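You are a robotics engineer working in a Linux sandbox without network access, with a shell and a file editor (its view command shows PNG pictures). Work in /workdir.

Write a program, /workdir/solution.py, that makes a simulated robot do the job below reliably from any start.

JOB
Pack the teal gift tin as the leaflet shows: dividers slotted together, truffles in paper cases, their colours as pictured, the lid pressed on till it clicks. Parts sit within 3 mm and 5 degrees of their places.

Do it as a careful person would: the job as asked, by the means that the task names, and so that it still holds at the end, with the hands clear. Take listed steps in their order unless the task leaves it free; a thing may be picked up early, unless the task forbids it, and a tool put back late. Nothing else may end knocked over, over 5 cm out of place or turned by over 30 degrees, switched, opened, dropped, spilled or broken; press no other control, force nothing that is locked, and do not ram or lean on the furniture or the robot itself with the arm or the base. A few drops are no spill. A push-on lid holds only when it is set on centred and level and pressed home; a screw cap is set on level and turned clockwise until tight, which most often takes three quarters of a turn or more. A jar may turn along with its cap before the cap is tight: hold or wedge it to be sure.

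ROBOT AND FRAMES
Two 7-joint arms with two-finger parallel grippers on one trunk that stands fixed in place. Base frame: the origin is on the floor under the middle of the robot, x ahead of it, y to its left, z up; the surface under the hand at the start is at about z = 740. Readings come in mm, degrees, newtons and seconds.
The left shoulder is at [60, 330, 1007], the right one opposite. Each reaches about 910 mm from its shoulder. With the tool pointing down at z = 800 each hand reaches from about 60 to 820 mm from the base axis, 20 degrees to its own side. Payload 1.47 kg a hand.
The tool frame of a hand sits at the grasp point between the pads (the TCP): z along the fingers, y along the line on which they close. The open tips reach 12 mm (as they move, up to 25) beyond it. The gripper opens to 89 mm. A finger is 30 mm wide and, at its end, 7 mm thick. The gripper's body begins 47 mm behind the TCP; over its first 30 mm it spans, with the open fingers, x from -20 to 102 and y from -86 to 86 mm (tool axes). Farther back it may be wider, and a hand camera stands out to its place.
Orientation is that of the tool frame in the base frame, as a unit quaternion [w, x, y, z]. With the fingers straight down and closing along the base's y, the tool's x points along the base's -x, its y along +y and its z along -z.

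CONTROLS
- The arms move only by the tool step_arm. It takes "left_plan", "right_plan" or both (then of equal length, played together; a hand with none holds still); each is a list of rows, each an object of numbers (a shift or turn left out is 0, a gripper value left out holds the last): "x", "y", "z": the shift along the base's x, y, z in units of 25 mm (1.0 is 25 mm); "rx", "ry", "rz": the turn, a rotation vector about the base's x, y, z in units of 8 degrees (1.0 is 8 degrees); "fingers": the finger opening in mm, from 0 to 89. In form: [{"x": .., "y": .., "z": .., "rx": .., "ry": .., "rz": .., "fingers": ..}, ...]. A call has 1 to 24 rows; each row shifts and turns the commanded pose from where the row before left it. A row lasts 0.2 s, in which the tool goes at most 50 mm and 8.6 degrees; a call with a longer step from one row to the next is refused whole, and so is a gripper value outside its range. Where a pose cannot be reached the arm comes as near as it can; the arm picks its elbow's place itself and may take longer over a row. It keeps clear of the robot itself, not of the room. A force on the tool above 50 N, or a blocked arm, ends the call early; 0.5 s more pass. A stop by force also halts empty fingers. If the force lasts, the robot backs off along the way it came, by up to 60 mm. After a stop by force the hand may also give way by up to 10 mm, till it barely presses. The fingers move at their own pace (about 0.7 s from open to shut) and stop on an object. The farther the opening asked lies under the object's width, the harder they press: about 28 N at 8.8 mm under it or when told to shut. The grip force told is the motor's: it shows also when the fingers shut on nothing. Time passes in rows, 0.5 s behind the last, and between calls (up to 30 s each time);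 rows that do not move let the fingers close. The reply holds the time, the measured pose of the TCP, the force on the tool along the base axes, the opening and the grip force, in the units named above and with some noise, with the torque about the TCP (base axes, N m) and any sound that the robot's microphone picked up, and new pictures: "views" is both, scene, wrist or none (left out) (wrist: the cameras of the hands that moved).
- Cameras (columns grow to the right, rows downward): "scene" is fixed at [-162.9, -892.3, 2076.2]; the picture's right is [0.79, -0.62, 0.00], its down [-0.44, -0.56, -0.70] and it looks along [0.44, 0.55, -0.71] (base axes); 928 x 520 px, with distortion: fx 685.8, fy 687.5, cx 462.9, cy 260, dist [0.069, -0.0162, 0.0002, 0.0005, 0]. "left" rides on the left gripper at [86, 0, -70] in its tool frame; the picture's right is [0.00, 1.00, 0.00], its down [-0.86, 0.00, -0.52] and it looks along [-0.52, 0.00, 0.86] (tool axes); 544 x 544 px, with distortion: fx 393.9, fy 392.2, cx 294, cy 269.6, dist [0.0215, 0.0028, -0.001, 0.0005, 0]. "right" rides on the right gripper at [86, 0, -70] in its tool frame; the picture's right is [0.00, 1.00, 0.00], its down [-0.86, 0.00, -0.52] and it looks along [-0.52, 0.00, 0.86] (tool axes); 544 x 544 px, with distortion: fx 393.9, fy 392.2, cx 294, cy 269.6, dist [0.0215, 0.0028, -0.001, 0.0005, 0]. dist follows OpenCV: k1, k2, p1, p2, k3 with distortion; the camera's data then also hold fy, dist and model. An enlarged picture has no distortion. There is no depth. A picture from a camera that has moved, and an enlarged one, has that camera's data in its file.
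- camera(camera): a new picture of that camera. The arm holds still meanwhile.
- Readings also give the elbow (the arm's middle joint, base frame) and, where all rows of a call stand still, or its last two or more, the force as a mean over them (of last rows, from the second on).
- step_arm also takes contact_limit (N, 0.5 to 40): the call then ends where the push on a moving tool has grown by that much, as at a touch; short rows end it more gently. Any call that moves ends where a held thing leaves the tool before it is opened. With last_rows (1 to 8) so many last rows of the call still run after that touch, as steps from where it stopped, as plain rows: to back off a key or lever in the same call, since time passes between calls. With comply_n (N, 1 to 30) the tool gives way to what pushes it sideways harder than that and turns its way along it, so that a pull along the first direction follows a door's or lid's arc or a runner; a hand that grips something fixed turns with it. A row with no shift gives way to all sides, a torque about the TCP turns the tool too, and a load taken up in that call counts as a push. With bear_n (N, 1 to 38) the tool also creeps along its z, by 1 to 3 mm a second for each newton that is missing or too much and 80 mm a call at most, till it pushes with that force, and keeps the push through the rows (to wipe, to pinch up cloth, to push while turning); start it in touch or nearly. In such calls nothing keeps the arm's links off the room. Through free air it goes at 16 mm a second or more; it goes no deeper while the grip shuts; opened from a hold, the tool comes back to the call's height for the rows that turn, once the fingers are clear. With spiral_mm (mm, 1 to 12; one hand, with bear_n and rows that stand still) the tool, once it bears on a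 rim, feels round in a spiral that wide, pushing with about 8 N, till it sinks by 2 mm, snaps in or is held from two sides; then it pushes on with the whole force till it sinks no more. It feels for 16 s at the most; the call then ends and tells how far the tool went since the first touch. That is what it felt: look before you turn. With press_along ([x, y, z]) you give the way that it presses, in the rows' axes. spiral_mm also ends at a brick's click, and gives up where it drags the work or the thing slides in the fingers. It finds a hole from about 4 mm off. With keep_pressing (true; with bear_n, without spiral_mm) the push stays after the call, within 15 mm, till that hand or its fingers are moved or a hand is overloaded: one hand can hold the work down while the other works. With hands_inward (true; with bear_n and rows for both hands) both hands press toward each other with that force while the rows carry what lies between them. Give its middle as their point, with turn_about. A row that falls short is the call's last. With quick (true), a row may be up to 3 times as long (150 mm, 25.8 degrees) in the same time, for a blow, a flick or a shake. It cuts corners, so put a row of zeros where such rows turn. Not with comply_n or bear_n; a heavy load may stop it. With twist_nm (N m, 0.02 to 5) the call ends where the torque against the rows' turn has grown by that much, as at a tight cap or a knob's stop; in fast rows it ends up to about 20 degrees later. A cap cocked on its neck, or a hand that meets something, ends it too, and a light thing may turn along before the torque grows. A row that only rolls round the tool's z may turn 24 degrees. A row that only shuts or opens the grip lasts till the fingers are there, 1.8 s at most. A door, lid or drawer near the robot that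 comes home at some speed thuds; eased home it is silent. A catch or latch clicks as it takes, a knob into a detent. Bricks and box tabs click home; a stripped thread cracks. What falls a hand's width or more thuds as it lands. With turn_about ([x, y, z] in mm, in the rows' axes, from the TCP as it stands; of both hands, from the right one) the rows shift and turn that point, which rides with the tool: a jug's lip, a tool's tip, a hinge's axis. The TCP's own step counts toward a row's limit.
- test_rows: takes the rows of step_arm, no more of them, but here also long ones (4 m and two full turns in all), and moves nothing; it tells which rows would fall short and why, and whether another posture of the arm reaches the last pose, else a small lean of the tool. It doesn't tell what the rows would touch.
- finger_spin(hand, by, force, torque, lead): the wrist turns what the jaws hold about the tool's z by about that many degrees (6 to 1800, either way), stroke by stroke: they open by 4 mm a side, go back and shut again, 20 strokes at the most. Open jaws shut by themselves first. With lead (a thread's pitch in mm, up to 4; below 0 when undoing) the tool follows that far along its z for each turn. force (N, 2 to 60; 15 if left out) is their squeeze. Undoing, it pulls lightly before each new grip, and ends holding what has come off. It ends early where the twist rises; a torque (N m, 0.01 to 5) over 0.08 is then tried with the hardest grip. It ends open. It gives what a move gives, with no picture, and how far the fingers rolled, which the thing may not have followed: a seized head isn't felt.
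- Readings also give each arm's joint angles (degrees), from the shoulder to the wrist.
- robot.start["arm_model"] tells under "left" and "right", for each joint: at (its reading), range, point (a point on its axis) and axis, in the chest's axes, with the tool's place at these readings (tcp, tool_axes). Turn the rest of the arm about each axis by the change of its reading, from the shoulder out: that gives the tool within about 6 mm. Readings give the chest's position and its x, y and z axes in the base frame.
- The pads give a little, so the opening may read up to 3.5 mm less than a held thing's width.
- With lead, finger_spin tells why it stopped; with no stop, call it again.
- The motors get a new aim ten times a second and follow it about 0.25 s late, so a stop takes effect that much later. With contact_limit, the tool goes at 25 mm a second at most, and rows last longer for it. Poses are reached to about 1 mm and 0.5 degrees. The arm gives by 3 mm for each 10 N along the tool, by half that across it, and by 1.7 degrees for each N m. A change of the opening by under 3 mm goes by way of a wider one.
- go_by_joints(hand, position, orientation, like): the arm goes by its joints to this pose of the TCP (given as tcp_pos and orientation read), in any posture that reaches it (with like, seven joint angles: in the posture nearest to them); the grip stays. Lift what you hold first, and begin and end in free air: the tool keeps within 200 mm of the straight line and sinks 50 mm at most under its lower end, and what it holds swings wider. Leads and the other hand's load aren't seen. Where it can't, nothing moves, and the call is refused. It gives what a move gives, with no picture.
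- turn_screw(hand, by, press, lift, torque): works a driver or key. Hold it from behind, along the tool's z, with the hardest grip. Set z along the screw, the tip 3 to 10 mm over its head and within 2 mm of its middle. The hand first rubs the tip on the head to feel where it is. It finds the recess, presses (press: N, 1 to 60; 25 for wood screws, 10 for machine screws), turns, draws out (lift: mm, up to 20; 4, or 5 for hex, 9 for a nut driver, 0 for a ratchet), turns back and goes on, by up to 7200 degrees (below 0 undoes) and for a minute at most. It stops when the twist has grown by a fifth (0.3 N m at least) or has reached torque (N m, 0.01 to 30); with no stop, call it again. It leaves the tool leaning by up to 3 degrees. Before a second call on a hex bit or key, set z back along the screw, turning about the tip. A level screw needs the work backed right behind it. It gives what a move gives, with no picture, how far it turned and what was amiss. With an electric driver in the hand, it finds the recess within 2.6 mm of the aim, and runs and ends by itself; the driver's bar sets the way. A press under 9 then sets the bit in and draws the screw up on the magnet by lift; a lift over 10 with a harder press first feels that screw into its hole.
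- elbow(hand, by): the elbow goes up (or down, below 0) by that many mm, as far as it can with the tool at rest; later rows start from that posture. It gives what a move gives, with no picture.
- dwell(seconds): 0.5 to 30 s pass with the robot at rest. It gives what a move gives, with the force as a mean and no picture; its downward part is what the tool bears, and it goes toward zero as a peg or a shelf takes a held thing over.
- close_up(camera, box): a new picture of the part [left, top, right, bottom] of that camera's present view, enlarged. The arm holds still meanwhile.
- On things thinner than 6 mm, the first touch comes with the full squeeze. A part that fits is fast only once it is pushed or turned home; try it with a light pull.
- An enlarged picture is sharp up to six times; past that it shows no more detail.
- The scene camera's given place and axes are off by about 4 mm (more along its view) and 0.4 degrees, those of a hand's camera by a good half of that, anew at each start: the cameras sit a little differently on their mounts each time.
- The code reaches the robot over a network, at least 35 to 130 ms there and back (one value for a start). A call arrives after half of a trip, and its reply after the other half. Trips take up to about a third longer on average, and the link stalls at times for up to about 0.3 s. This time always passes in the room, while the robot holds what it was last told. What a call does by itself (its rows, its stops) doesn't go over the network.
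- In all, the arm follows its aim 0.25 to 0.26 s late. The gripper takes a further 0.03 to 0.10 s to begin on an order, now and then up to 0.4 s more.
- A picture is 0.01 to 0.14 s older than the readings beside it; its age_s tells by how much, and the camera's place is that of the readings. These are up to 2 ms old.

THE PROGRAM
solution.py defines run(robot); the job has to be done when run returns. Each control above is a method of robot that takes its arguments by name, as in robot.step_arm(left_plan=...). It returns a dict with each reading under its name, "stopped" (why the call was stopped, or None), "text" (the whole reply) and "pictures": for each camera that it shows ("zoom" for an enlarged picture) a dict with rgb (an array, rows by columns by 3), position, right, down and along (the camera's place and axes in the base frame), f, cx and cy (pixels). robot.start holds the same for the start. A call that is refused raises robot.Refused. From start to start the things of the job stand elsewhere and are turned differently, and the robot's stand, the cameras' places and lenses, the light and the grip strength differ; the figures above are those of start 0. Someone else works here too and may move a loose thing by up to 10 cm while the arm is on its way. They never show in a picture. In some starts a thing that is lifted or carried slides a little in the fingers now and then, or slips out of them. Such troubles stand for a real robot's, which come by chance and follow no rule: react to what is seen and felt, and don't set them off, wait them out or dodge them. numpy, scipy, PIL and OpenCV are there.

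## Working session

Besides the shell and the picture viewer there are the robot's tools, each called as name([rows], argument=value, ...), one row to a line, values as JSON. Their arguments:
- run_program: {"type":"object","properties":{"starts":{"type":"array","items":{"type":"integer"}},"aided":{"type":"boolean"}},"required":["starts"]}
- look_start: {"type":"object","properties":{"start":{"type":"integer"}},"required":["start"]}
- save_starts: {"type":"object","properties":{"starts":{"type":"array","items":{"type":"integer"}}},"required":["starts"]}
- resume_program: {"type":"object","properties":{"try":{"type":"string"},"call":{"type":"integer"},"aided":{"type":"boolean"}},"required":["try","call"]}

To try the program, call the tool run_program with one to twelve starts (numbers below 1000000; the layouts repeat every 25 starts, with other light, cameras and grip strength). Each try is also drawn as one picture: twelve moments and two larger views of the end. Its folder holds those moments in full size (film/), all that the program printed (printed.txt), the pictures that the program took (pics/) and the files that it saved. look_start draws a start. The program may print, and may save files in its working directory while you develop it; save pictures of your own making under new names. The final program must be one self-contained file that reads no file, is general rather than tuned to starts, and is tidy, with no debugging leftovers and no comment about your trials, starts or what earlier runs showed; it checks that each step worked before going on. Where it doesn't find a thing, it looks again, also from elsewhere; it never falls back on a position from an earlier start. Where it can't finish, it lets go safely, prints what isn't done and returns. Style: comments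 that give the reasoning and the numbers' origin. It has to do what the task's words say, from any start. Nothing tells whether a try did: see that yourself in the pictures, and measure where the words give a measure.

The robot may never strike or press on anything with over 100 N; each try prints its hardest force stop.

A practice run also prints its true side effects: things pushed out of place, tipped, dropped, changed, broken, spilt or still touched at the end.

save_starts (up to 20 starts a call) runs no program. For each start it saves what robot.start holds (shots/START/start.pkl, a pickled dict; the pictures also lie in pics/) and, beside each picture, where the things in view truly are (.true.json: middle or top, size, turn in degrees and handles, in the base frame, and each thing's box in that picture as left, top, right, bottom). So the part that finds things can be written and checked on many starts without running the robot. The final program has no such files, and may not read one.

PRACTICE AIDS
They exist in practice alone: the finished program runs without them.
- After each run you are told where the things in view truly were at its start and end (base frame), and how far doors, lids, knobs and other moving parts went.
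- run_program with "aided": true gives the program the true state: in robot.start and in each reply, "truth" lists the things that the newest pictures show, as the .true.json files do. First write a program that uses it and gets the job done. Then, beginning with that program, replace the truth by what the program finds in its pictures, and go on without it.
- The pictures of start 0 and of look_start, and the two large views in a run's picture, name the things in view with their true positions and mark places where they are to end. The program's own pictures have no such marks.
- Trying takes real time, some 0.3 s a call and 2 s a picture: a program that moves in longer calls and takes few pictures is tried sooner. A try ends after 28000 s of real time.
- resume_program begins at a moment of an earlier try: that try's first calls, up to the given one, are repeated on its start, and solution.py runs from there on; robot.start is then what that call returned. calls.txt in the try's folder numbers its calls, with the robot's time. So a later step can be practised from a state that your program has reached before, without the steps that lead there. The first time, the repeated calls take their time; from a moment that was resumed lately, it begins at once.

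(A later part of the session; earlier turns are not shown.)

run_program(starts=[9,13,4,2], aided=true)

```text
start 9: the program ran to its end; ended at 97 s after 47 calls; force stops 0; side effects: none; picture: runs/011_start9/film.png
truly, at the start (base frame, mm): gift tin middle [539.0, 10.0, 776.0], turned -90.0 degrees; long divider middle [745.0, 225.0, 771.0], turned -90.0 degrees; short divider middle [673.0, 225.0, 771.0], turned -90.0 degrees; short divider middle [709.0, 225.0, 771.0], turned -90.0 degrees; paper case middle [552.0, 133.0, 763.0], turned -169.0 degrees; dark truffle middle [664.0, -167.0, 774.0], turned -90.0 degrees; paper case middle [440.0, 94.0, 763.0], turned -71.0 degrees; coconut truffle middle [604.0, -167.0, 774.0], turned -40.0 degrees; paper case middle [533.0, 252.0, 763.0], turned -62.0 degrees; pistachio truffle middle [664.0, -283.0, 774.0], turned 10.0 degrees; paper case middle [454.0, 319.0, 763.0], turned -116.0 degrees; pistachio truffle middle [604.0, -225.0, 774.0], turned 60.0 degrees; paper case middle [453.0, 190.0, 763.0], turned -32.0 degrees; coconut truffle middle [604.0, -283.0, 774.0], turned 110.0 degrees; paper case middle [637.0, 360.0, 763.0], turned -4.0 degrees; dark truffle middle [664.0, -225.0, 774.0], turned 160.0 degrees
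truly, at the end (base frame, mm): gift tin middle [539.0, 10.0, 776.0], turned -90.0 degrees; long divider middle [745.0, 225.0, 771.0], turned -90.0 degrees; short divider middle [673.0, 225.0, 771.0], turned -90.0 degrees; short divider middle [709.0, 225.0, 771.0], turned -90.0 degrees; paper case middle [552.0, 133.0, 763.0], turned -169.0 degrees; paper case middle [440.0, 94.0, 763.0], turned -71.0 degrees; paper case middle [533.0, 252.0, 763.0], turned -62.0 degrees; pistachio truffle middle [664.0, -283.0, 774.0], turned 10.0 degrees; paper case middle [454.0, 319.0, 763.0], turned -116.0 degrees; paper case middle [453.0, 190.0, 763.0], turned -32.0 degrees; paper case middle [637.0, 360.0, 763.0], turned -4.0 degrees; dark truffle middle [664.0, -225.0, 774.0], turned 160.0 degrees; clear lid middle [699.0, 10.0, 771.0], turned -90.0 degrees; beech pastry board middle [614.0, 10.0, 747.0], turned -90.0 degrees; card holder middle [709.0, 225.0, 760.0], turned -90.0 degrees; shallow dish middle [634.0, -225.0, 764.0], turned -90.0 degrees
^^^^^^^^^^^^^^^^^^^^^^^^^^^^^^^^^^^^^^^^^^^^^
  File "solution.py", line 842, in find
    self.leads[name] = self.spotted(spot)
                       ~~~~~~~~~~~~^^^^^^
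  File "solution.py", line 833, in spotted
    return distinct([find for view in self.views for find in spot(view, view.camera.p, 260)
                                                             ~~~~^^^^^^^^^^^^^^^^^^^^^^^^^^
  File "solution.py", line 1032, in holders
    return [(score, pose.p)] * (score > 0.45)
           ~~~~~~~~~~~~~~~~~~^~~~~~~~~~~~~~~~
TypeError: can't multiply sequence by non-int of type 'numpy.bool'

t=96 calls=47 pics=21

start 13: the program ran to its end; ended at 122 s after 72 calls; force stops 0; side effects: none; picture: runs/011_start13/film.png
truly, at the start (base frame, mm): gift tin middle [519.0, 53.0, 776.0], turned -2.0 degrees; long divider middle [745.0, 225.0, 771.0], turned -90.0 degrees; short divider middle [673.0, 225.0, 771.0], turned -90.0 degrees; short divider middle [709.0, 225.0, 771.0], turned -90.0 degrees; paper case middle [529.0, 160.0, 763.0], turned -90.0 degrees; dark truffle middle [664.0, -167.0, 774.0], turned -90.0 degrees; paper case middle [596.0, 365.0, 763.0], turned 42.0 degrees; coconut truffle middle [604.0, -167.0, 774.0], turned -40.0 degrees; paper case middle [436.0, 191.0, 763.0], turned -129.0 degrees; pistachio truffle middle [664.0, -283.0, 774.0], turned 10.0 degrees; paper case middle [690.0, 321.0, 763.0], turned 113.0 degrees; pistachio truffle middle [604.0, -225.0, 774.0], turned 60.0 degrees; paper case middle [547.0, 227.0, 763.0], turned 59.0 degrees; coconut truffle middle [604.0, -283.0, 774.0], turned 110.0 degrees; paper case middle [456.0, 356.0, 763.0], turned -78.0 degrees; dark truffle middle [664.0, -225.0, 774.0], turned 160.0 degrees
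truly, at the end (base frame, mm): gift tin middle [519.0, 53.0, 776.0], turned -2.0 degrees; long divider middle [745.0, 225.0, 771.0], turned -90.0 degrees; short divider middle [673.0, 225.0, 771.0], turned -90.0 degrees; short divider middle [709.0, 225.0, 771.0], turned -90.0 degrees; paper case middle [529.0, 160.0, 763.0], turned -90.0 degrees; dark truffle middle [664.0, -167.0, 774.0], turned -90.0 degrees; paper case middle [596.0, 365.0, 763.0], turned 42.0 degrees; coconut truffle middle [604.0, -167.0, 774.0], turned -40.0 degrees; paper case middle [436.0, 191.0, 763.0], turned -129.0 degrees; pistachio truffle middle [664.0, -283.0, 774.0], turned 10.0 degrees; paper case middle [690.0, 321.0, 763.0], turned 113.0 degrees; pistachio truffle middle [604.0, -225.0, 774.0], turned 60.0 degrees; paper case middle [547.0, 227.0, 763.0], turned 59.0 degrees; coconut truffle middle [604.0, -283.0, 774.0], turned 110.0 degrees; paper case middle [456.0, 356.0, 763.0], turned -78.0 degrees; dark truffle middle [664.0, -225.0, 774.0], turned 160.0 degrees
Stopped: the tin is not to be seen. Not done: the long divider, the first short divider, the second short divider, paper case 1, paper case 2, paper case 3, paper case 4, paper case 5, paper case 6, truffle 1 (pistachio), truffle 2 (coconut), truffle 3 (dark), truffle 4 (dark), truffle 5 (coconut), truffle 6 (pistachio), the lid
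t=122 calls=72 pics=24

start 4: the program ran to its end; ended at 131 s after 79 calls; force stops 0; side effects: none; picture: runs/011_start4/film.png
truly, at the start (base frame, mm): gift tin middle [503.0, 9.0, 776.0], turned -65.0 degrees; long divider middle [745.0, 225.0, 771.0], turned -90.0 degrees; short divider middle [673.0, 225.0, 771.0], turned -90.0 degrees; short divider middle [709.0, 225.0, 771.0], turned -90.0 degrees; paper case middle [568.0, 152.0, 763.0], turned 164.0 degrees; dark truffle middle [664.0, -167.0, 774.0], turned -90.0 degrees; paper case middle [601.0, 254.0, 763.0], turned -159.0 degrees; coconut truffle middle [604.0, -167.0, 774.0], turned -40.0 degrees; paper case middle [529.0, 326.0, 763.0], turned -27.0 degrees; pistachio truffle middle [664.0, -283.0, 774.0], turned 10.0 degrees; paper case middle [684.0, 358.0, 763.0], turned 89.0 degrees; pistachio truffle middle [604.0, -225.0, 774.0], turned 60.0 degrees; paper case middle [616.0, 387.0, 763.0], turned 125.0 degrees; coconut truffle middle [604.0, -283.0, 774.0], turned 110.0 degrees; paper case middle [455.0, 239.0, 763.0], turned -39.0 degrees; dark truffle middle [664.0, -225.0, 774.0], turned 160.0 degrees
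truly, at the end (base frame, mm): gift tin middle [503.0, 9.0, 776.0], turned -65.0 degrees; long divider middle [745.0, 225.0, 771.0], turned -90.0 degrees; short divider middle [673.0, 225.0, 771.0], turned -90.0 degrees; short divider middle [709.0, 225.0, 771.0], turned -90.0 degrees; paper case middle [568.0, 152.0, 763.0], turned 164.0 degrees; dark truffle middle [664.0, -167.0, 774.0], turned -90.0 degrees; paper case middle [601.0, 254.0, 763.0], turned -159.0 degrees; coconut truffle middle [604.0, -167.0, 774.0], turned -40.0 degrees; paper case middle [529.0, 326.0, 763.0], turned -27.0 degrees; pistachio truffle middle [664.0, -283.0, 774.0], turned 10.0 degrees; paper case middle [684.0, 358.0, 763.0], turned 89.0 degrees; pistachio truffle middle [604.0, -225.0, 774.0], turned 60.0 degrees; paper case middle [616.0, 387.0, 763.0], turned 125.0 degrees; coconut truffle middle [604.0, -283.0, 774.0], turned 110.0 degrees; paper case middle [455.0, 239.0, 763.0], turned -39.0 degrees; dark truffle middle [664.0, -225.0, 774.0], turned 160.0 degrees
Stopped: the tin is not to be seen. Not done: the long divider, the first short divider, the second short divider, paper case 1, paper case 2, paper case 3, paper case 4, paper case 5, paper case 6, truffle 1 (pistachio), truffle 2 (coconut), truffle 3 (dark), truffle 4 (dark), truffle 5 (coconut), truffle 6 (pistachio), the lid
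t=131 calls=79 pics=24

start 2: the program ran to its end; ended at 206 s after 112 calls; force stops 0; side effects: none; picture: runs/011_start2/film.png
truly, at the start (base frame, mm): gift tin middle [503.0, 33.0, 775.0], turned 89.0 degrees; long divider middle [795.0, 325.0, 771.0], turned -90.0 degrees; short divider middle [723.0, 325.0, 771.0], turned -90.0 degrees; short divider middle [759.0, 325.0, 771.0], turned -90.0 degrees; paper case middle [630.0, 459.0, 763.0], turned 75.0 degrees; dark truffle middle [714.0, -67.0, 774.0], turned -90.0 degrees; paper case middle [542.0, 286.0, 763.0], turned 56.0 degrees; coconut truffle middle [654.0, -67.0, 774.0], turned -40.0 degrees; paper case middle [565.0, 185.0, 763.0], turned -84.0 degrees; pistachio truffle middle [714.0, -183.0, 774.0], turned 10.0 degrees; paper case middle [681.0, 236.0, 763.0], turned 81.0 degrees; pistachio truffle middle [654.0, -125.0, 774.0], turned 60.0 degrees; paper case middle [701.0, 431.0, 763.0], turned -46.0 degrees; coconut truffle middle [654.0, -183.0, 774.0], turned 110.0 degrees; paper case middle [501.0, 185.0, 763.0], turned 42.0 degrees; dark truffle middle [714.0, -125.0, 774.0], turned 160.0 degrees
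truly, at the end (base frame, mm): gift tin middle [518.0, 32.0, 776.0], turned 89.0 degrees; long divider middle [795.0, 325.0, 771.0], turned -90.0 degrees; short divider middle [723.0, 325.0, 771.0], turned -90.0 degrees; short divider middle [759.0, 325.0, 771.0], turned -90.0 degrees; paper case middle [630.0, 459.0, 763.0], turned 75.0 degrees; dark truffle middle [714.0, -67.0, 774.0], turned -90.0 degrees; paper case middle [542.0, 286.0, 763.0], turned 56.0 degrees; coconut truffle middle [654.0, -67.0, 774.0], turned -40.0 degrees; paper case middle [565.0, 185.0, 763.0], turned -84.0 degrees; pistachio truffle middle [714.0, -183.0, 774.0], turned 10.0 degrees; paper case middle [681.0, 236.0, 763.0], turned 81.0 degrees; pistachio truffle middle [654.0, -125.0, 774.0], turned 60.0 degrees; paper case middle [701.0, 431.0, 763.0], turned -46.0 degrees; coconut truffle middle [654.0, -183.0, 774.0], turned 110.0 degrees; paper case middle [501.0, 185.0, 763.0], turned 42.0 degrees; dark truffle middle [714.0, -125.0, 774.0], turned 160.0 degrees
Stopped: the tin is not to be seen. Not done: the long divider, the first short divider, the second short divider, paper case 1, paper case 2, paper case 3, paper case 4, paper case 5, paper case 6, truffle 1 (pistachio), truffle 2 (coconut), truffle 3 (dark), truffle 4 (dark), truffle 5 (coconut), truffle 6 (pistachio), the lid
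t=206 calls=112 pics=42
```

```bash
cd /workdir && ls && wc -l src/*.py && cat dev/build.sh && cat src/a_head.py src/c_view.py
```

```text
dev
pics
runs
shots
solution.py
src
start0
tab.py
v
  102 src/a_head.py
  181 src/c_view.py
  247 src/d_things.py
  243 src/e_arm.py
  229 src/f_table.py
  145 src/g_dividers.py
  133 src/h_cases.py
   77 src/i_truffles.py
   62 src/j_lid.py
   39 src/k_run.py
 1458 total
#!/bin/bash
# build.sh [final] [extra files]
cd /workdir
python3 - "$@" <<'P'
import sys,glob
parts=[open(f).read().strip('\n') for f in sorted(glob.glob('src/*.py'))]
s='\n\n\n'.join(parts)+'\n'
args=sys.argv[1:]
if 'final' not in args: s+=open('dev/log.py').read()+''.join(open(a).read() for a in args)
open('solution.py','w').write(s); compile(s,'solution.py','exec'); print(len(s.split('\n')),'lines')
P
python3 -m pyflakes solution.py 2>/dev/null | head
import numpy as np
import cv2
from scipy import ndimage, optimize
from scipy.spatial.transform import Rotation as Rot

UP = np.array([0., 0., 1.])
NATURAL = np.diag([1., -1., -1.])


class Trouble(Exception):
    """A step can't be done."""


def unit(v):
    v = np.array(v, float)
    return v / np.linalg.norm(v, axis=-1, keepdims=True)


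def wrap(angle, period=360.):
    return (angle + period / 2) % period - period / 2


def turn(vector):
    """Rotation matrix of a rotation vector given in degrees."""
    return Rot.from_rotvec(np.array(vector, float), degrees=True).as_matrix()


def turn_of(R):
    return Rot.from_matrix(R).as_rotvec(degrees=True)


def yawed(yaw):
    return turn([0, 0, yaw])


def heading(v):
    return np.degrees(np.arctan2(v[1], v[0]))


def tool(yaw, pitch=0., roll=0.):
    """Fingers down with the camera's side toward `yaw`; `pitch` swings the fingertips toward that side."""
    return yawed(yaw) @ turn([roll, -pitch, 0]) @ NATURAL


def swing_between(a, b):
    """The shortest turn that takes direction a to direction b."""
    axis = np.cross(a, b)
    size = np.linalg.norm(axis)
    return np.eye(3) if size < 1e-9 else turn(axis / size * np.degrees(np.arctan2(size, np.dot(a, b))))


def split(R):
    """Undo tool(): the yaw, and the lean as a rotation vector in the yawed frame."""
    upright = swing_between(R[:, 2], -UP) @ R
    yaw = heading(upright[:, 0])
    return yaw, turn_of(yawed(-yaw) @ R @ NATURAL)


def tip_length(opening):
    """How far the fingertips reach beyond the TCP: they swing on 55 mm links."""
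    return np.sqrt(55. ** 2 - ((opening - 18.) / 2) ** 2) - 30.


class Pose:
    """A body's place p and axes R in the base frame."""

    def __init__(self, p, R):
        self.p, self.R = np.array(p, float), R

    def out(self, points):
        return self.p + np.asarray(points, float) @ self.R.T

    def into(self, points):
        return (np.asarray(points, float) - self.p) @ self.R

    def __matmul__(self, other):
        return Pose(self.out(other.p), self.R @ other.R)

    def inverse(self):
        return Pose(-self.p @ self.R, self.R.T)

    def nudged(self, d):
        """Shifted by d[:3] mm along and turned by d[3:] degrees about its own axes."""
        return self @ Pose(d[:3], turn(d[3:]))

    def shifted(self, d):
        return Pose(self.p + d, self.R)

    def gap(self, other):
        """How far another pose is off: mm and degrees."""
        return np.linalg.norm(other.p - self.p), np.linalg.norm(turn_of(other.R @ self.R.T))

    @property
    def yaw(self):
        return heading(self.R[:, 0])

    @property
    def tilt(self):
        return np.degrees(np.arccos(np.clip(self.R[2, 2], -1, 1)))


LEVEL = Pose([0, 0, 0], np.eye(3))
def camera_pose(picture):
    axes = np.array([picture['right'], picture['down'], picture['along']], float).T
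    return Pose(picture['position'], Rot.from_matrix(axes).as_matrix())


class View:
    """A distortion-free picture, its camera's pose and the hand that took it."""

    def __init__(self, picture, mount, hand, opening, balance):
        self.rgb = picture['rgb'].astype(np.float32) * balance + 2
        self.f, self.centre = picture['f'], np.array([picture['cx'], picture['cy']])
        self.told = camera_pose(picture)
        self.camera = self.told @ mount
        self.hand, self.opening = hand, opening
        self.made = {}

    def signal(self, kind):
        if kind not in self.made:
            self.made[kind] = kind(*np.moveaxis(cv2.GaussianBlur(self.rgb, (0, 0), 0.7), -1, 0)).astype(np.float32)
        return self.made[kind]

    def project(self, points):
        X = self.camera.into(points)
        return self.centre + self.f * X[..., :2] / np.maximum(X[..., 2:], 1)

    def sees(self, points, margin=0.):
        """Which points lie in the picture and are not behind the hand's own fingers."""
        uv = self.project(points)
        seen = np.all((uv > margin) & (uv < np.array(self.rgb.shape[1::-1]) - 1 - margin), axis=-1)
        eye, X = self.hand.into(self.camera.p), self.hand.into(points)
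        tip = tip_length(self.opening)
        for x in (17, 6, -6, -17):                  # slices through the fingers' width
            share = (eye[0] - x) / np.maximum(eye[0] - X[..., 0], 1e-6)
            y, z = np.abs(eye[1] + share * (X[..., 1] - eye[1])), eye[2] + share * (X[..., 2] - eye[2])
            outer = self.opening / 2 + np.where(z > tip - 7, 8, np.where(z > tip - 36, 15, 45))
            seen &= ~((share < 1) & (z < tip + 2) & (y > self.opening / 2 - 2) & (y < outer))
        return seen

    def sample(self, image, uv):
        uv = np.asarray(uv, np.float32)
        grid = uv if uv.ndim == 3 else uv.reshape(1, -1, 2)
        got = cv2.remap(image, grid, None, cv2.INTER_LINEAR, borderMode=cv2.BORDER_REPLICATE)
        return got if uv.ndim == 3 else got[0]

    def at(self, kind, points):
        return self.sample(self.signal(kind), self.project(points))

    def on_level(self, uv, z):
        rays = np.c_[(np.atleast_2d(uv) - self.centre) / self.f, np.ones(len(np.atleast_2d(uv)))] @ self.camera.R.T
        return self.camera.p + rays * ((z - self.camera.p[2]) / rays[:, 2:])


def grid(centre, half, step):
    """Points of a level square; rows run along y, columns along x."""
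    ticks = np.arange(-half, half + step / 2, step)
    x, y = np.meshgrid(centre[0] + ticks, centre[1] + ticks)
    return np.stack([x, y, np.full_like(x, centre[2])], -1)


def match(image, step, marks, yaw=0.):
    """How well a template, a list of (points, weight), fits at each place of an image with `step` mm pixels."""
    half = int(max(np.linalg.norm(m[:, :2], axis=1).max() for m, _ in marks) / step) + 2
    kernel = np.zeros((2 * half + 1,) * 2, np.float32)
    for m, weight in marks:
        col, row = np.rint(m[:, :2] @ yawed(yaw)[:2, :2].T / step + half).astype(int).T
        np.add.at(kernel, (row, col), weight / len(m))
    return cv2.filter2D(image.astype(np.float32), -1, kernel, borderType=cv2.BORDER_CONSTANT)


def search(image, points, marks, yaws, half):
    """Score and pose of a template's best level placing on a grid's image, within `half` mm of its middle."""
    best, allowed = (-np.inf, None), np.abs(points - points.mean((0, 1))).max(-1) <= half
    for yaw in yaws:
        score = np.where(allowed, match(image, points[0, 1, 0] - points[0, 0, 0], marks, yaw), -9)
        at = np.unravel_index(score.argmax(), score.shape)
        if score[at] > best[0]:
            best = (score[at], Pose(points[at], yawed(yaw)))
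    return best


def peaks(score, points, least, apart):
    """The grid's points where the score tops `least` and all within `apart` mm, best first."""
    tops = (score > least) & (score == ndimage.maximum_filter(score, 5))
    return distinct(list(zip(score[tops], points[tops])), apart)


def distinct(finds, apart):
    """Of finds (score, place, ...) that lie within `apart` mm of each other keep the best; best first."""
    kept = []
    for find in sorted(finds, key=lambda find: -find[0]):
        if all(np.linalg.norm((find[1] - other[1])[:2]) > apart for other in kept):
            kept.append(find)
    return kept


def segment(a, b, outward, spacing=2.):
    """Edge samples from a to b, as rows of point, tangent and the direction that leads off the body."""
    a, b = np.array(a, float), np.array(b, float)
    n = max(1, int(np.linalg.norm(b - a) / spacing))
    points = a + (np.arange(n)[:, None] + 0.5) / n * (b - a)
    return np.c_[points, np.tile(np.r_[unit(b - a), outward], (n, 1))]


def rectangle(half_x, half_y, z, corner=0., spacing=2.):
    """Edge samples of a level rectangle's four sides, stopping `corner` short of its corners."""
    sides = []
    for s in (1, -1):
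        sides.append(segment([corner - half_x, s * half_y, z], [half_x - corner, s * half_y, z], [0, s, 0], spacing))
        sides.append(segment([s * half_x, corner - half_y, z], [s * half_x, half_y - corner, z], [s, 0, 0], spacing))
    return np.vstack(sides)


def circle(radius, z=0., n=48):
    """Edge samples of a level circle."""
    angle = np.arange(n) * 2 * np.pi / n
    out = np.c_[np.cos(angle), np.sin(angle), np.zeros(n)]
    return np.c_[radius * out + z * UP, np.cross(UP, out), out]


def inward(samples):
    return samples * np.repeat([1, 1, -1], 3)


def find_edges(view, pose, samples, kind, contrast, reach):
    """Seek each sample's edge within `reach` mm: the place where the signal drops most on the way off the body."""
    P = pose.out(samples[:, :3])
    uv = view.project(P)
    along = unit(view.project(P + 0.1 * samples[:, 3:6] @ pose.R.T) - uv + 1e-9)
    normal = along[:, ::-1] * [1, -1]
    normal *= np.sign(np.sum(normal * (view.project(P + 0.1 * samples[:, 6:9] @ pose.R.T) - uv), 1))[:, None]
    scale = view.f / np.linalg.norm(pose.p - view.camera.p)
    step = max(0.5, 0.1 * scale)
    ticks = np.arange(-np.ceil(reach * scale / step) - 8, np.ceil(reach * scale / step) + 9) * step
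    lines = uv[:, None] + ticks[None, :, None] * normal[:, None]
    profile = sum(view.sample(view.signal(kind), lines + 0.3 * scale * k * along[:, None]) for k in (-1, 0, 1)) / 3
    size = (lambda change: change) if profile.ndim == 2 else (lambda change: np.linalg.norm(change, axis=-1))
    drop = size(-ndimage.gaussian_filter1d(profile, 1.6, axis=1, order=1))
    i = 8 + drop[:, 8:-8].argmax(1)
    n = np.arange(len(i))
    before, peak, after = drop[n, i - 1], drop[n, i], drop[n, i + 1]
    offset = ticks[i] + step * np.clip((after - before) / np.maximum(2 * (2 * peak - before - after), 1e-9), -1, 1)
    seen = view.sees(P, 3)
    good = seen & (size(profile[n, i - 6] - profile[n, i + 6]) > contrast) & (peak >= before) & (peak >= after)
    return P, normal, offset, seen, good


def fit(views, outline, pose, slack, reaches, mount_slack=None):
    """Move a body till its outline lies on the pictures' edges.

    outline(eye) gives a list of (samples, signal, least contrast) for an eye in the body's frame; `slack` is
    how far the body may be off along and about its axes. With `mount_slack` the camera's place on the hand is
    fitted too. Returns the pose and the share of the visible outline that lies on an edge.
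    """
    slack = np.r_[slack, np.zeros(6) if mount_slack is None else mount_slack] + 1e-4
    total, share = np.zeros(12), 0.
    for reach in reaches:
        rows, misses, count = [], [], 0
        for view in views:
            for samples, kind, contrast in outline(pose.into(view.camera.p)):
                P, normal, offset, seen, good = find_edges(view, pose, samples, kind, contrast, reach)
                count += seen.sum()
                P, normal, offset = P[good], normal[good], offset[good]
                X = view.camera.into(P)
                push = np.c_[normal, -np.sum(normal * X[:, :2], 1) / X[:, 2]]      # mm of edge shift per mm
                body = push @ view.camera.R.T @ pose.R
                rows.append(np.c_[body, np.radians(np.cross(pose.into(P), body)), -push, -np.radians(np.cross(X, push))])
                misses.append(offset * X[:, 2] / view.f)
        J, miss = np.vstack(rows), np.concatenate(misses)
        if len(miss) < 8:
            return pose, 0.
        d = np.zeros(12)
        for width in np.geomspace(reach, max(reach / 6, 0.2), 6):
            weight = 1 / (1 + ((miss - J @ d) / width) ** 2) ** 2 / max(0.4, reach / 3) ** 2
            d = np.linalg.solve((J.T * weight) @ J + np.diag(slack ** -2), (J.T * weight) @ miss - total / slack ** 2)
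        total += d
        pose = pose.nudged(d[:6])
        if mount_slack is not None:
            for view in views:
                view.camera = view.camera.nudged(d[6:])
        share = np.sum(np.abs(miss - J @ d) < 0.45 * max(1, reach / 1.5)) / max(count, 1)
    return pose, share
```

```bash
cd /workdir && cat src/d_things.py src/e_arm.py
```

```text
# Heights in the base frame and the parts' sizes (mm), measured with the hand cameras and by touch.
COUNTER, BOARD, DISH = 739.5, 753.5, 759.
TIN_FLOOR, TIN_RIM = 6., 45.                # over the tin's foot
CARD_HEIGHT, CARD_THICK = 26., 1.8
LONG, SHORT = 155., 103.
CASE_FOOT, CASE_RIM, CASE_HEIGHT = 13.5, 20.7, 19.
TRUFFLE = 16.2                              # radius
LID_TOP, KNOB_TOP = 12.5, 34.               # over the edge of the lid's skirt
LID_SEAT = 33.5                             # that edge over the tin's foot, when the lid is home

# Fingertips travel at this height: a part hangs up to 24 mm under them, and the tin is the tallest thing.
CLEAR = BOARD + TIN_RIM + 36
CAMERA_SLANT = 31.2                         # degrees between a hand camera's view and the fingers

# Each camera is balanced so that the board has this colour; the dish and the counter are then grey.
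WOOD = np.array([179., 147., 105.])


def ramp(value, zero, one):
    return np.clip((value - zero) / (one - zero), 0, 1)


def plum(r, g, b):
    """Free of light and shade: cases 0.15, grey 0, wood -0.14, card and gold -0.21 or less, pistachio -0.7."""
    return np.log(r * b / g ** 2)


def green_lead(r, g, b):
    return g - r


def cocoa(r, g, b):
    return plum(r + 12, g + 12, b + 12) + 0.25 * np.log((r + 12) / (g + 12)) - 0.06 * np.log(g + 25)


def gilt(r, g, b):
    return np.log(g) - 2 * plum(r + 15, g + 15, b + 15)


def colour(r, g, b):
    return np.dstack([np.log(g + 25), 2.5 * np.log((r + 25) / (g + 25)), 2.5 * np.log((b + 25) / (g + 25))])


def teal(r, g, b):
    return ramp(np.log(g / r), 0.16, 0.32) * (b > 0.65 * g)


def brown(r, g, b):
    """Cases, dark truffles and the holder, also where they mirror a lamp."""
    reddish = np.maximum(ramp(np.log(r / g), 0.05, 0.12), ramp(plum(r, g, b), 0.03, 0.08))
    return ramp(plum(r, g, b), -0.08, -0.02) * reddish * ramp(g, 135, 105)


def wood(r, g, b):
    return ramp(np.log(r / g), 0.05, 0.09) * ramp(np.log(r / b), 0.12, 0.2) * ramp(g, 60, 80) * (1 - brown(r, g, b))


def ground(r, g, b):
    """The board or the grey counter; the dish and the leaflet's paper are brighter."""
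    return np.maximum(wood(r, g, b), ramp(np.abs(np.log(r / b)) + np.abs(np.log(r / g)), 0.25, 0.15) * ramp(g, 175, 150))


def card(r, g, b):
    return ramp(np.log(r / g), 0.16, 0.12) * ramp(np.log(r / g), -0.05, -0.01) * ramp(np.log(g / b), 0.1, 0.18)


def white_balance(picture):
    pixels = picture['rgb'][::4, ::4].reshape(-1, 3) + 1.
    r, g, b = pixels.T
    wooden = (r > 1.1 * g) & (g > 1.25 * b) & (g > np.median(g))
    if wooden.mean() < 0.02:
        raise Trouble('the board is not in view')
    return WOOD / np.median(pixels[wooden], 0)


def level(view, kind, near, z, half, step, unseen=0.):
    """A signal as it would lie on a level square at height z, and that square's points."""
    points = grid([near[0], near[1], z], half, step)
    return np.where(view.sees(points), view.at(kind, points), unseen), points


def ridges(view, near, z, half, step):
    """Thin bright yellowish lines: the cards' top edges and the lid's gold frame."""
    points = grid([near[0], near[1], z], half, step)
    size = 2 * int(3.5 / step) + 1
    image = cv2.morphologyEx(view.at(gilt, points), cv2.MORPH_TOPHAT, np.ones((size, size), np.uint8))
    return np.where(view.sees(points), ramp(image, 0.04, 0.2), 0.3), points


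# The tin. Its frame lies under the middle of its foot, with x along its length.

def tin_outline(eye, empty=False):
    """The rim is a 3 mm bead. Its outer side shows, but where the teal wall lies behind that, its inner side."""
    rim = rectangle(79.5, 53.5, TIN_RIM - 1.5, corner=8)
    beyond = np.sum((eye - rim[:, :3]) * rim[:, 6:9], 1)
    rim = np.vstack([rim[beyond < 0], inward(rim[beyond > 30])])
    side = unit(np.cross(rim[:, 3:6], rim[:, :3] - eye))
    rim[:, :3] += 1.5 * side * np.sign(np.sum(side * rim[:, 6:9], 1))[:, None]
    if empty:
        floor = rectangle(75.5, 49.5, TIN_FLOOR, corner=8)
        rim = np.vstack([rim, inward(floor[np.sum((eye - floor[:, :3]) * floor[:, 6:9], 1) < -25])])
    return [(rim, green_lead, 12)]


def spot_tin(view, near, half):
    image, points = level(view, teal, near, BOARD + TIN_RIM, half + 90, 2., unseen=0.3)
    marks = [(rectangle(79, 53, 0), 1), (rectangle(86, 60, 0), -0.5), (rectangle(97, 71, 0), -0.25),
             (rectangle(40, 14, 0), -0.25)]
    _, pose = search(image - 0.3, points, marks, range(-90, 90, 3), half)
    return fit([view], tin_outline, Pose(pose.p - TIN_RIM * UP, pose.R), [9, 9, 0, 0, 0, 5], [6, 3, 1.5])


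# The dividers. A card's frame lies in its middle, with x along its length and z toward its top edge.

def top_edge(length):
    strip = rectangle(length / 2 - 2, CARD_THICK / 2, CARD_HEIGHT / 2, spacing=1.)
    return lambda eye: [(strip, gilt, 0.05)]


def spot_holder(view, near, half):
    """The dividers' holder is a dark block of 68 by 96 by 12 mm; the cards run along its x."""
    image, points = level(view, brown, near, BOARD + 12, half + 60, 2., unseen=0.3)
    marks = [(rectangle(30, 44, 0), 0.5), (rectangle(20, 22, 0), 0.5), (rectangle(42, 56, 0), -1)]
    return search(image - 0.3, points, marks, range(-90, 90, 3), half)


def spot_standing(view, near, length, half, yaws):
    """A card that stands with its middle about `near`."""
    image, points = ridges(view, near, near[2] + CARD_HEIGHT / 2, half + length / 2 + 12, 0.8)
    line = segment([-length / 2, 0, 0], [length / 2, 0, 0], UP, 0.8)
    past = np.vstack([segment([s * (length / 2 + 1), 0, 0], [s * (length / 2 + 10), 0, 0], UP, 0.8) for s in (1, -1)])
    score, pose = search(image, points, [(line, 1), (past, -0.3)], yaws, half)
    pose, share = fit([view], top_edge(length), Pose(pose.p - CARD_HEIGHT / 2 * UP, pose.R), [0.5, 2, 0, 0, 0, 2], [1.5, 1])
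    return pose, min(share, score)


def card_face(length, face):
    """Edge samples round one face (+1 or -1) of a card; the long card's slots open upward, the short card's down."""
    x, y, z = length / 2, face * CARD_THICK / 2, CARD_HEIGHT / 2
    parts = [segment([3 - x, y, s * z], [x - 3, y, s * z], s * UP) for s in (1, -1)]
    for s in (1, -1):
        parts.append(segment([s * x, y, 3 - z], [s * x, y, z - 3], [s, 0, 0], 1.))
    return np.vstack(parts)


def spot_held(view, expected, length, holder):
    """A card that another hand pinches. It can only have slid and turned in the plane between the pads."""
    face = np.sign(expected.into(view.camera.p)[1])
    samples = card_face(length, face)
    in_hand = holder.into(expected.out(samples[:, :3]))
    samples = samples[(np.abs(in_hand[:, 0]) > 22) | (in_hand[:, 2] > tip_length(0) + 4)]
    plane = expected @ Pose([0, face * CARD_THICK / 2, 0], turn([90, 0, 0]))
    points = grid([0, 0, 0], length / 2 + 25, 0.8)
    image = view.at(card, plane.out(points)) - 0.5
    x, y = length / 2, CARD_HEIGHT / 2
    _, found = search(image, points, [(rectangle(x - 2, y - 2, 0), 1), (rectangle(x + 2, y + 2, 0), -1)], range(-30, 31), 20)
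    return fit([view], lambda eye: [(samples, colour, 0.1)], expected.nudged([found.p[0], 0, found.p[1], 0, -found.yaw, 0]),
               [2, 0, 2, 0, 2, 0], [1.5, 1.2])


# The paper cases. A case's frame lies under the middle of its foot, with z toward its mouth.

def case_outline(eye):
    foot, rim = circle(CASE_FOOT), circle(CASE_RIM, CASE_HEIGHT)
    wall = unit(rim[:, :3] - foot[:, :3])
    normal = np.cross(foot[:, 3:6], wall)
    facing = np.sum(normal * (eye - foot[:, :3]), 1)
    parts = [rim[(facing > 0) != (eye[2] > CASE_HEIGHT)], foot[(facing > 0) != (eye[2] < 0)]]
    for i in np.flatnonzero(facing * np.roll(facing, 1) < 0):
        i -= abs(facing[i - 1]) < abs(facing[i])
        parts.append(segment(foot[i, :3], rim[i, :3], normal[i]))
    samples = np.vstack(parts)
    samples[:, 6:9] = samples[:, :3] - CASE_HEIGHT / 2 * UP
    return [(samples, cocoa, 0.03)]


def spot_cases(view, near, half):
    image, points = level(view, brown, near, BOARD + 10, half + 30, 2.)
    score = match(image, 2., [(circle(5), 0.3), (circle(11), 0.4), (circle(15), 0.3), (circle(28), -1)])
    clear = match(level(view, ground, near, BOARD, half + 30, 2., unseen=1.)[0], 2., [(circle(28), 1)])
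    return peaks(cv2.GaussianBlur(score * ramp(clear, 0.15, 0.6), (0, 0), 1), points, 0.4, 16)


def fit_case(views, middle, grounds=(BOARD, COUNTER)):
    """Try the case upright, then mouth down and lying every way round; a lying case's middle is 16 mm up."""
    standing = [(tilt, 0, ground + CASE_HEIGHT / 2) for tilt in (0, 180) for ground in grounds]
    lying = [(tilt, yaw, np.mean(grounds) + 16) for tilt in (40, 72) for yaw in range(0, 360, 45)]
    best = (LEVEL, 0.)
    for ways, loose in ((standing, 0), (lying, 1)):
        for tilt, yaw, z in ways:
            R = yawed(yaw) @ turn([0, tilt, 0])
            p = views[0].on_level(views[0].project(middle), z)[0] - R[:, 2] * CASE_HEIGHT / 2
            slack = [5, 5, 5 * loose, 20 * loose, 20 * loose, 0]
            pose, share = fit(views, case_outline, Pose(p, R), slack, [7, 4, 2.5])
            if share > best[1] + 0.05 * (tilt > 0) and (pose.tilt > 25 or not loose):
                best = (pose, share)
        if best[1] > 0.8 and best[0].tilt < 1:
            break
    return best


# The truffles are balls with a flat foot; a truffle's frame lies in its middle.

def truffle_outline(eye):
    ring, R = circle(TRUFFLE, TRUFFLE ** 2 / np.linalg.norm(eye)), swing_between(UP, unit(eye))
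    return [((ring.reshape(-1, 3) @ R.T).reshape(-1, 9), colour, 0.05)]


def flavour(view, p):
    """What the ball at p is, from its colour."""
    r, g, b = np.median(view.sample(view.rgb, view.project(p + np.vstack([circle(4), circle(9)])[:, :3])), 0)
    if plum(r, g, b) < -0.42 and g > 0.98 * r:
        return 'pistachio'
    if g < 100 and plum(r, g, b) > -0.03 and r > 1.05 * g:
        return 'dark'
    return 'coconut' if g > 90 and b > 0.78 * r else None


def spot_truffles(view, near, z, half):
    """A coconut truffle hardly differs from the dish in colour, so all are sought by their round edges."""
    points = grid([near[0], near[1], z], half + 20, 1.5)
    image = view.at(colour, points)
    dy, dx = (ndimage.gaussian_filter(image, (0.8, 0.8, 0), order=order) for order in ((1, 0, 0), (0, 1, 0)))
    seen, score = view.sees(points), 0
    for sample in circle(TRUFFLE, n=24):
        c, s = sample[6:8]
        across, along = np.linalg.norm(c * dx + s * dy, axis=-1), np.linalg.norm(c * dy - s * dx, axis=-1)
        score += match(np.tanh((across - along) / 0.025) * seen, 1.5, [(sample[None], 1 / 24)])
    return [(mark, p, flavour(view, p)) for mark, p in peaks(score, points, 0.5, 18)]


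# The lid is clear, and shows by the gold frame on its top. Its frame lies under the middle of its skirt.

FRAME = [73.8, 47.8, 1.6]


def lid_outline(eye):
    x, y, half_width = FRAME
    return [(np.vstack([rectangle(x + half_width, y + half_width, LID_TOP, corner=6),
                        inward(rectangle(x - half_width, y - half_width, LID_TOP, corner=3))]), gilt, 0.05)]


def spot_lid(view, near, z, half):
    image, points = ridges(view, near, z + LID_TOP, half + 90, 1.5)
    marks = [(rectangle(*FRAME[:2], 0), 1), (rectangle(FRAME[0] + 6, FRAME[1] + 6, 0), -0.5)]
    _, pose = search(image, points, marks, range(-90, 90, 2), half)
    return fit([view], lid_outline, Pose(pose.p - LID_TOP * UP, pose.R), [4, 4, 0, 0, 0, 3], [3, 1.5])
class Chain:
    """An arm's kinematics, from the model that the robot gives at the start."""

    def __init__(self, model, chest):
        self.at = np.array(model['at'], float)
        self.limits = np.array(model['range'], float)
        self.points = np.array(model['point'], float) + chest
        self.axes = unit(model['axis'])
        self.tcp = np.array(model['tcp'], float) + chest
        self.tool = Rot.from_matrix(np.array(model['tool_axes'], float).T).as_matrix()
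        self.shoulder = self.points[0]

    def forward(self, q):
        R, t = np.eye(3), np.zeros(3)
        points, axes = [], []
        for p, a, T in zip(self.points, self.axes, turn(self.axes * (q - self.at)[:, None])):
            points.append(R @ p + t)
            axes.append(R @ a)
            R, t = R @ T, t + R @ (p - T @ p)
        return R @ self.tcp + t, R @ self.tool, np.array(points), np.array(axes)

    def azimuth(self, p):
        return heading(p - self.shoulder)

    def solve(self, p, R):
        """Joint angles for a pose with the elbow straight up (joint 3 at zero), or None."""
        q = np.array([self.azimuth(p - 250 * R[:, 2]) * self.axes[0][2], 20, 0, 95, 0, 65, 0.])
        _, R0, _, axes = self.forward(q)
        q[6] = np.degrees(np.arctan2(np.cross(R0[:, 0], R[:, 0]) @ axes[6], R0[:, 0] @ R[:, 0]))
        free = [0, 1, 3, 4, 5, 6]
        for _ in range(25):
            p1, R1, points, axes = self.forward(q)
            error = np.r_[p - p1, 200 * np.radians(turn_of(R @ R1.T))]
            if np.linalg.norm(error) < 0.5:
                q[6] = wrap(q[6])
                return q
            J = np.vstack([np.cross(axes, p1 - points).T, 200 * axes.T])[:, free]
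            step = np.degrees(np.linalg.solve(J.T @ J + 50 * np.eye(6), J.T @ error))
            q[free] += step * min(1, 20 / np.abs(step).max())
            q[3] = max(q[3], 26)            # the elbow is straight at 23 degrees
        return None

    def ease(self, p, R):
        """Degrees to spare before a stretched elbow or a joint's stop; below 0 the pose is out of reach."""
        q = self.solve(p, R)
        if q is None:
            return -90.
        stops = np.minimum(q - self.limits[:, 0], self.limits[:, 1] - q)
        return min(q[3] - 31, stops.min() - 8)


class Hand:
    """One arm with its camera. Rows add up on the commanded pose, so that pose is tracked here as `aim`."""

    def __init__(self, robot, name):
        self.robot, self.name = robot, name
        self.chain = Chain(robot.start['arm_model'][name], np.array(robot.start['chest position']))
        self.read(robot.start)
        self.aim = self.pose
        self.lens = robot.start['pictures'][name]
        self.eye = self.pose.inverse() @ camera_pose(self.lens)
        self.mount, self.balance = LEVEL, None
        self.load = None                    # where the held part came from, and the opening that lets go of it
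        self.home = Pose([330, np.sign(self.chain.shoulder[1]) * 420, 980], tool(0))
        self.span = next(r for r in range(800, 0, -4) if self.chain.ease(
            np.r_[self.chain.shoulder[:2] + [r, 0], CLEAR + tip_length(0)], tool(0)) > 3)

    def read(self, reply):
        w, x, y, z = reply[self.name + '_orientation']
        self.pose = Pose(reply[self.name + '_tcp_pos'], Rot.from_quat([x, y, z, w]).as_matrix())
        self.width = reply[self.name + '_width']
        self.squeeze = reply[self.name + '_finger_force']
        self.reply = reply

    @property
    def tips(self):
        return self.pose.out([0, 0, tip_length(self.width)])

    def reaches(self, *poses):
        return all(self.chain.ease(pose.p, pose.R) > 0 for pose in poses)

    def distance(self, p):
        return np.linalg.norm((p - self.chain.shoulder)[..., :2], axis=-1)

    def outward(self, p, yaws):
        """These yaws, first those that point most nearly away from the shoulder at p."""
        return sorted(yaws, key=lambda yaw: abs(wrap(yaw - self.chain.azimuth(p))))

    def play(self, rows, **options):
        self.read(self.robot.step_arm(**{self.name + '_plan': rows}, **options))
        return self.reply['stopped']

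    def path(self, goal, step):
        """Poses from the aim to the goal. The yaw goes the way round that keeps the wrist off its stop."""
        start = self.aim
        (yaw0, lean0), (yaw1, lean1) = split(start.R), split(goal.R)
        yaw0, yaw1 = (self.chain.azimuth(p) + wrap(yaw - self.chain.azimuth(p))
                      for p, yaw in ((start.p, yaw0), (goal.p, yaw1)))
        if start.gap(goal)[1] < 10:
            yaw1 = yaw0 + wrap(yaw1 - yaw0)
        degrees = abs(yaw1 - yaw0) + np.linalg.norm(lean1 - lean0)
        n = int(max(1, np.ceil(start.gap(goal)[0] / step), np.ceil(degrees / 8.4)))
        return [Pose(start.p + s * (goal.p - start.p),
                     yawed(yaw0 + s * (yaw1 - yaw0)) @ turn(lean0 + s * (lean1 - lean0)) @ NATURAL)
                for s in np.arange(1, n + 1) / n]

    def catch_up(self):
        """A hand that was held back goes on from where it is."""
        mm, degrees = self.pose.gap(self.aim)
        if mm > 2.6 or degrees > 1.2:
            self.aim = self.pose

    def move(self, goal, step=40., fingers=None, touch=None):
        """Go in a straight line, `step` mm a row, or till the push grows by `touch` N. Returns why it stopped."""
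        poses = self.path(goal, step)
        options = {} if touch is None else {'contact_limit': touch}
        stopped = None
        while poses and not stopped:
            part, poses = poses[:24], poses[24:]
            start, rows = self.aim, []
            for pose in part:
                numbers = np.r_[(pose.p - self.aim.p) / 25, turn_of(pose.R @ self.aim.R.T) / 8]
                rows.append(dict(zip(('x', 'y', 'z', 'rx', 'ry', 'rz'), map(float, numbers))))
                self.aim = pose
            if fingers is not None:
                rows[0]['fingers'] = float(fingers)
            stopped = self.play(rows, **options)
            if stopped:                     # the commanded pose now lies on the line, as far along as the tool got
                way = unit(self.aim.p - start.p + 1e-9)
                self.aim = Pose(start.p + way * ((self.pose.p - start.p) @ way),
                                self.aim.R if self.pose.gap(self.aim)[1] < 1 else self.pose.R)
        self.catch_up()
        return stopped

    def shift(self, d, **options):
        return self.move(self.aim.shifted(d), **options)

    def grip(self, opening):
        self.play([{'fingers': float(opening)}])
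        return self.width

    def jump(self, goal):
        """Go by the joints, which also sets the elbow straight up."""
        x, y, z, w = map(float, Rot.from_matrix(goal.R).as_quat())
        like = self.chain.solve(goal.p, goal.R)
        self.read(self.robot.go_by_joints(hand=self.name, position=goal.p.tolist(), orientation=[w, x, y, z],
                                          like=like.tolist()))
        self.aim = goal
        self.catch_up()

    def rise(self):
        """Draw the fingers back along themselves till they are over everything on the board."""
        for _ in range(3):
            if self.tips[2] < CLEAR - 3:
                self.move(raised(self.aim), step=20)

    def travel(self, goal, fingers=None):
        """Go through free air. The robot halts where a part slips out; the caller finds that out by itself."""
        self.rise()
        for _ in range(3):
            stopped = self.move(goal, fingers=fingers)
            if self.pose.gap(goal)[0] < 3 and self.pose.gap(goal)[1] < 2:
                return
            if stopped and 'left the tool' not in stopped:
                break
        raise Trouble(f'the {self.name} hand did not get to {goal.p.round()}')

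    def settle(self, p, within=0.4):
        """The joints stick and then jump by about a millimetre: nudge till the reading is near p sideways."""
        for _ in range(6):
            error = p - self.pose.p
            if np.linalg.norm(error[:2]) <= within and abs(error[2]) < 1.2:
                break
            self.shift(np.clip(error * [0.8, 0.8, 0.6], -2, 2))

    def approach(self, goal, exact_from=None, touch=2.5, beyond=0.):
        """Feel the way to the goal, getting exactly in line `exact_from` mm over it. Returns the mm still missing."""
        if exact_from is None:
            self.move(goal.shifted(-beyond * UP), step=5, touch=touch)
        elif not self.move(goal.shifted(exact_from * UP), step=5, touch=touch):
            self.settle(goal.p + exact_from * UP)
            self.shift((goal.p[2] - beyond - self.pose.p[2]) * UP, step=3, touch=touch)
        return self.pose.p[2] - goal.p[2]

    def lift(self, release):
        """Take up what the fingers have got hold of."""
        self.load = (self.aim, release)
        self.shift(10 * UP, step=5)
        self.rise()

    def release(self, opening=None):
        """Let go, and draw the fingers straight up out of the tin."""
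        self.grip(self.load[1] if opening is None else opening)
        self.load = None
        self.shift(20 * UP, step=10)

    def put_back(self):
        if self.load is not None:
            self.travel(raised(self.load[0]))
            self.approach(self.load[0])
            self.release()
        self.rise()

    def vantage(self, target, distance, yaw, slant=0.):
        """The pose that looks at a target from `slant` degrees off the vertical, on the side toward `yaw`."""
        R = tool(yaw, CAMERA_SLANT - slant)
        return Pose(target - R @ self.eye.out([0, 0, distance]), R)

    def look(self, target=None, radius=None):
        """An enlarged picture, which has no distortion, of all within `radius` mm of the target, or of everything."""
        size = self.lens['rgb'].shape[0]
        box = [0, 0, size, size]
        if target is not None:
            X = (self.pose @ self.eye).into(target)
            half = int(np.clip(self.lens['f'] * radius / max(X[2], 1), size / 12, size / 2))
            middle = [self.lens['cx'], self.lens['cy']] + self.lens['f'] * X[:2] / max(X[2], 1)
            u, v = map(int, np.clip(middle, half, size - half))
            box = [u - half, v - half, u + half, v + half]
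        picture = self.robot.close_up(camera=self.name, box=box)['pictures']['zoom']
        if self.balance is None:
            self.balance = white_balance(picture)
        return View(picture, self.mount, self.pose, self.width, self.balance)

    def look_down(self, target, distance, radius, aside=0.):
        """Look from straight above, or from as near to that as the arm reaches."""
        yaw = self.chain.azimuth(target) + aside
        for slant in (0, -12, -24, -36):
            pose = self.vantage(target, distance, yaw, slant)
            if self.reaches(pose):
                self.travel(pose, fingers=89)
                return self.look(target, radius)
        raise Trouble(f'the {self.name} hand cannot get a view of {target.round()}')


def at_tips(point, R, opening=0.):
    """The hand's pose with the middle between its fingertips at a point."""
    return Pose(point - R[:, 2] * tip_length(opening), R)


def raised(pose):
    """The same pose, drawn back along the fingers to the height at which things are carried."""
    low = CLEAR - pose.out([0, 0, tip_length(0)])[2]
    return pose.shifted(pose.R[:, 2] * max(low, 0) / min(pose.R[2, 2], -0.5))
```

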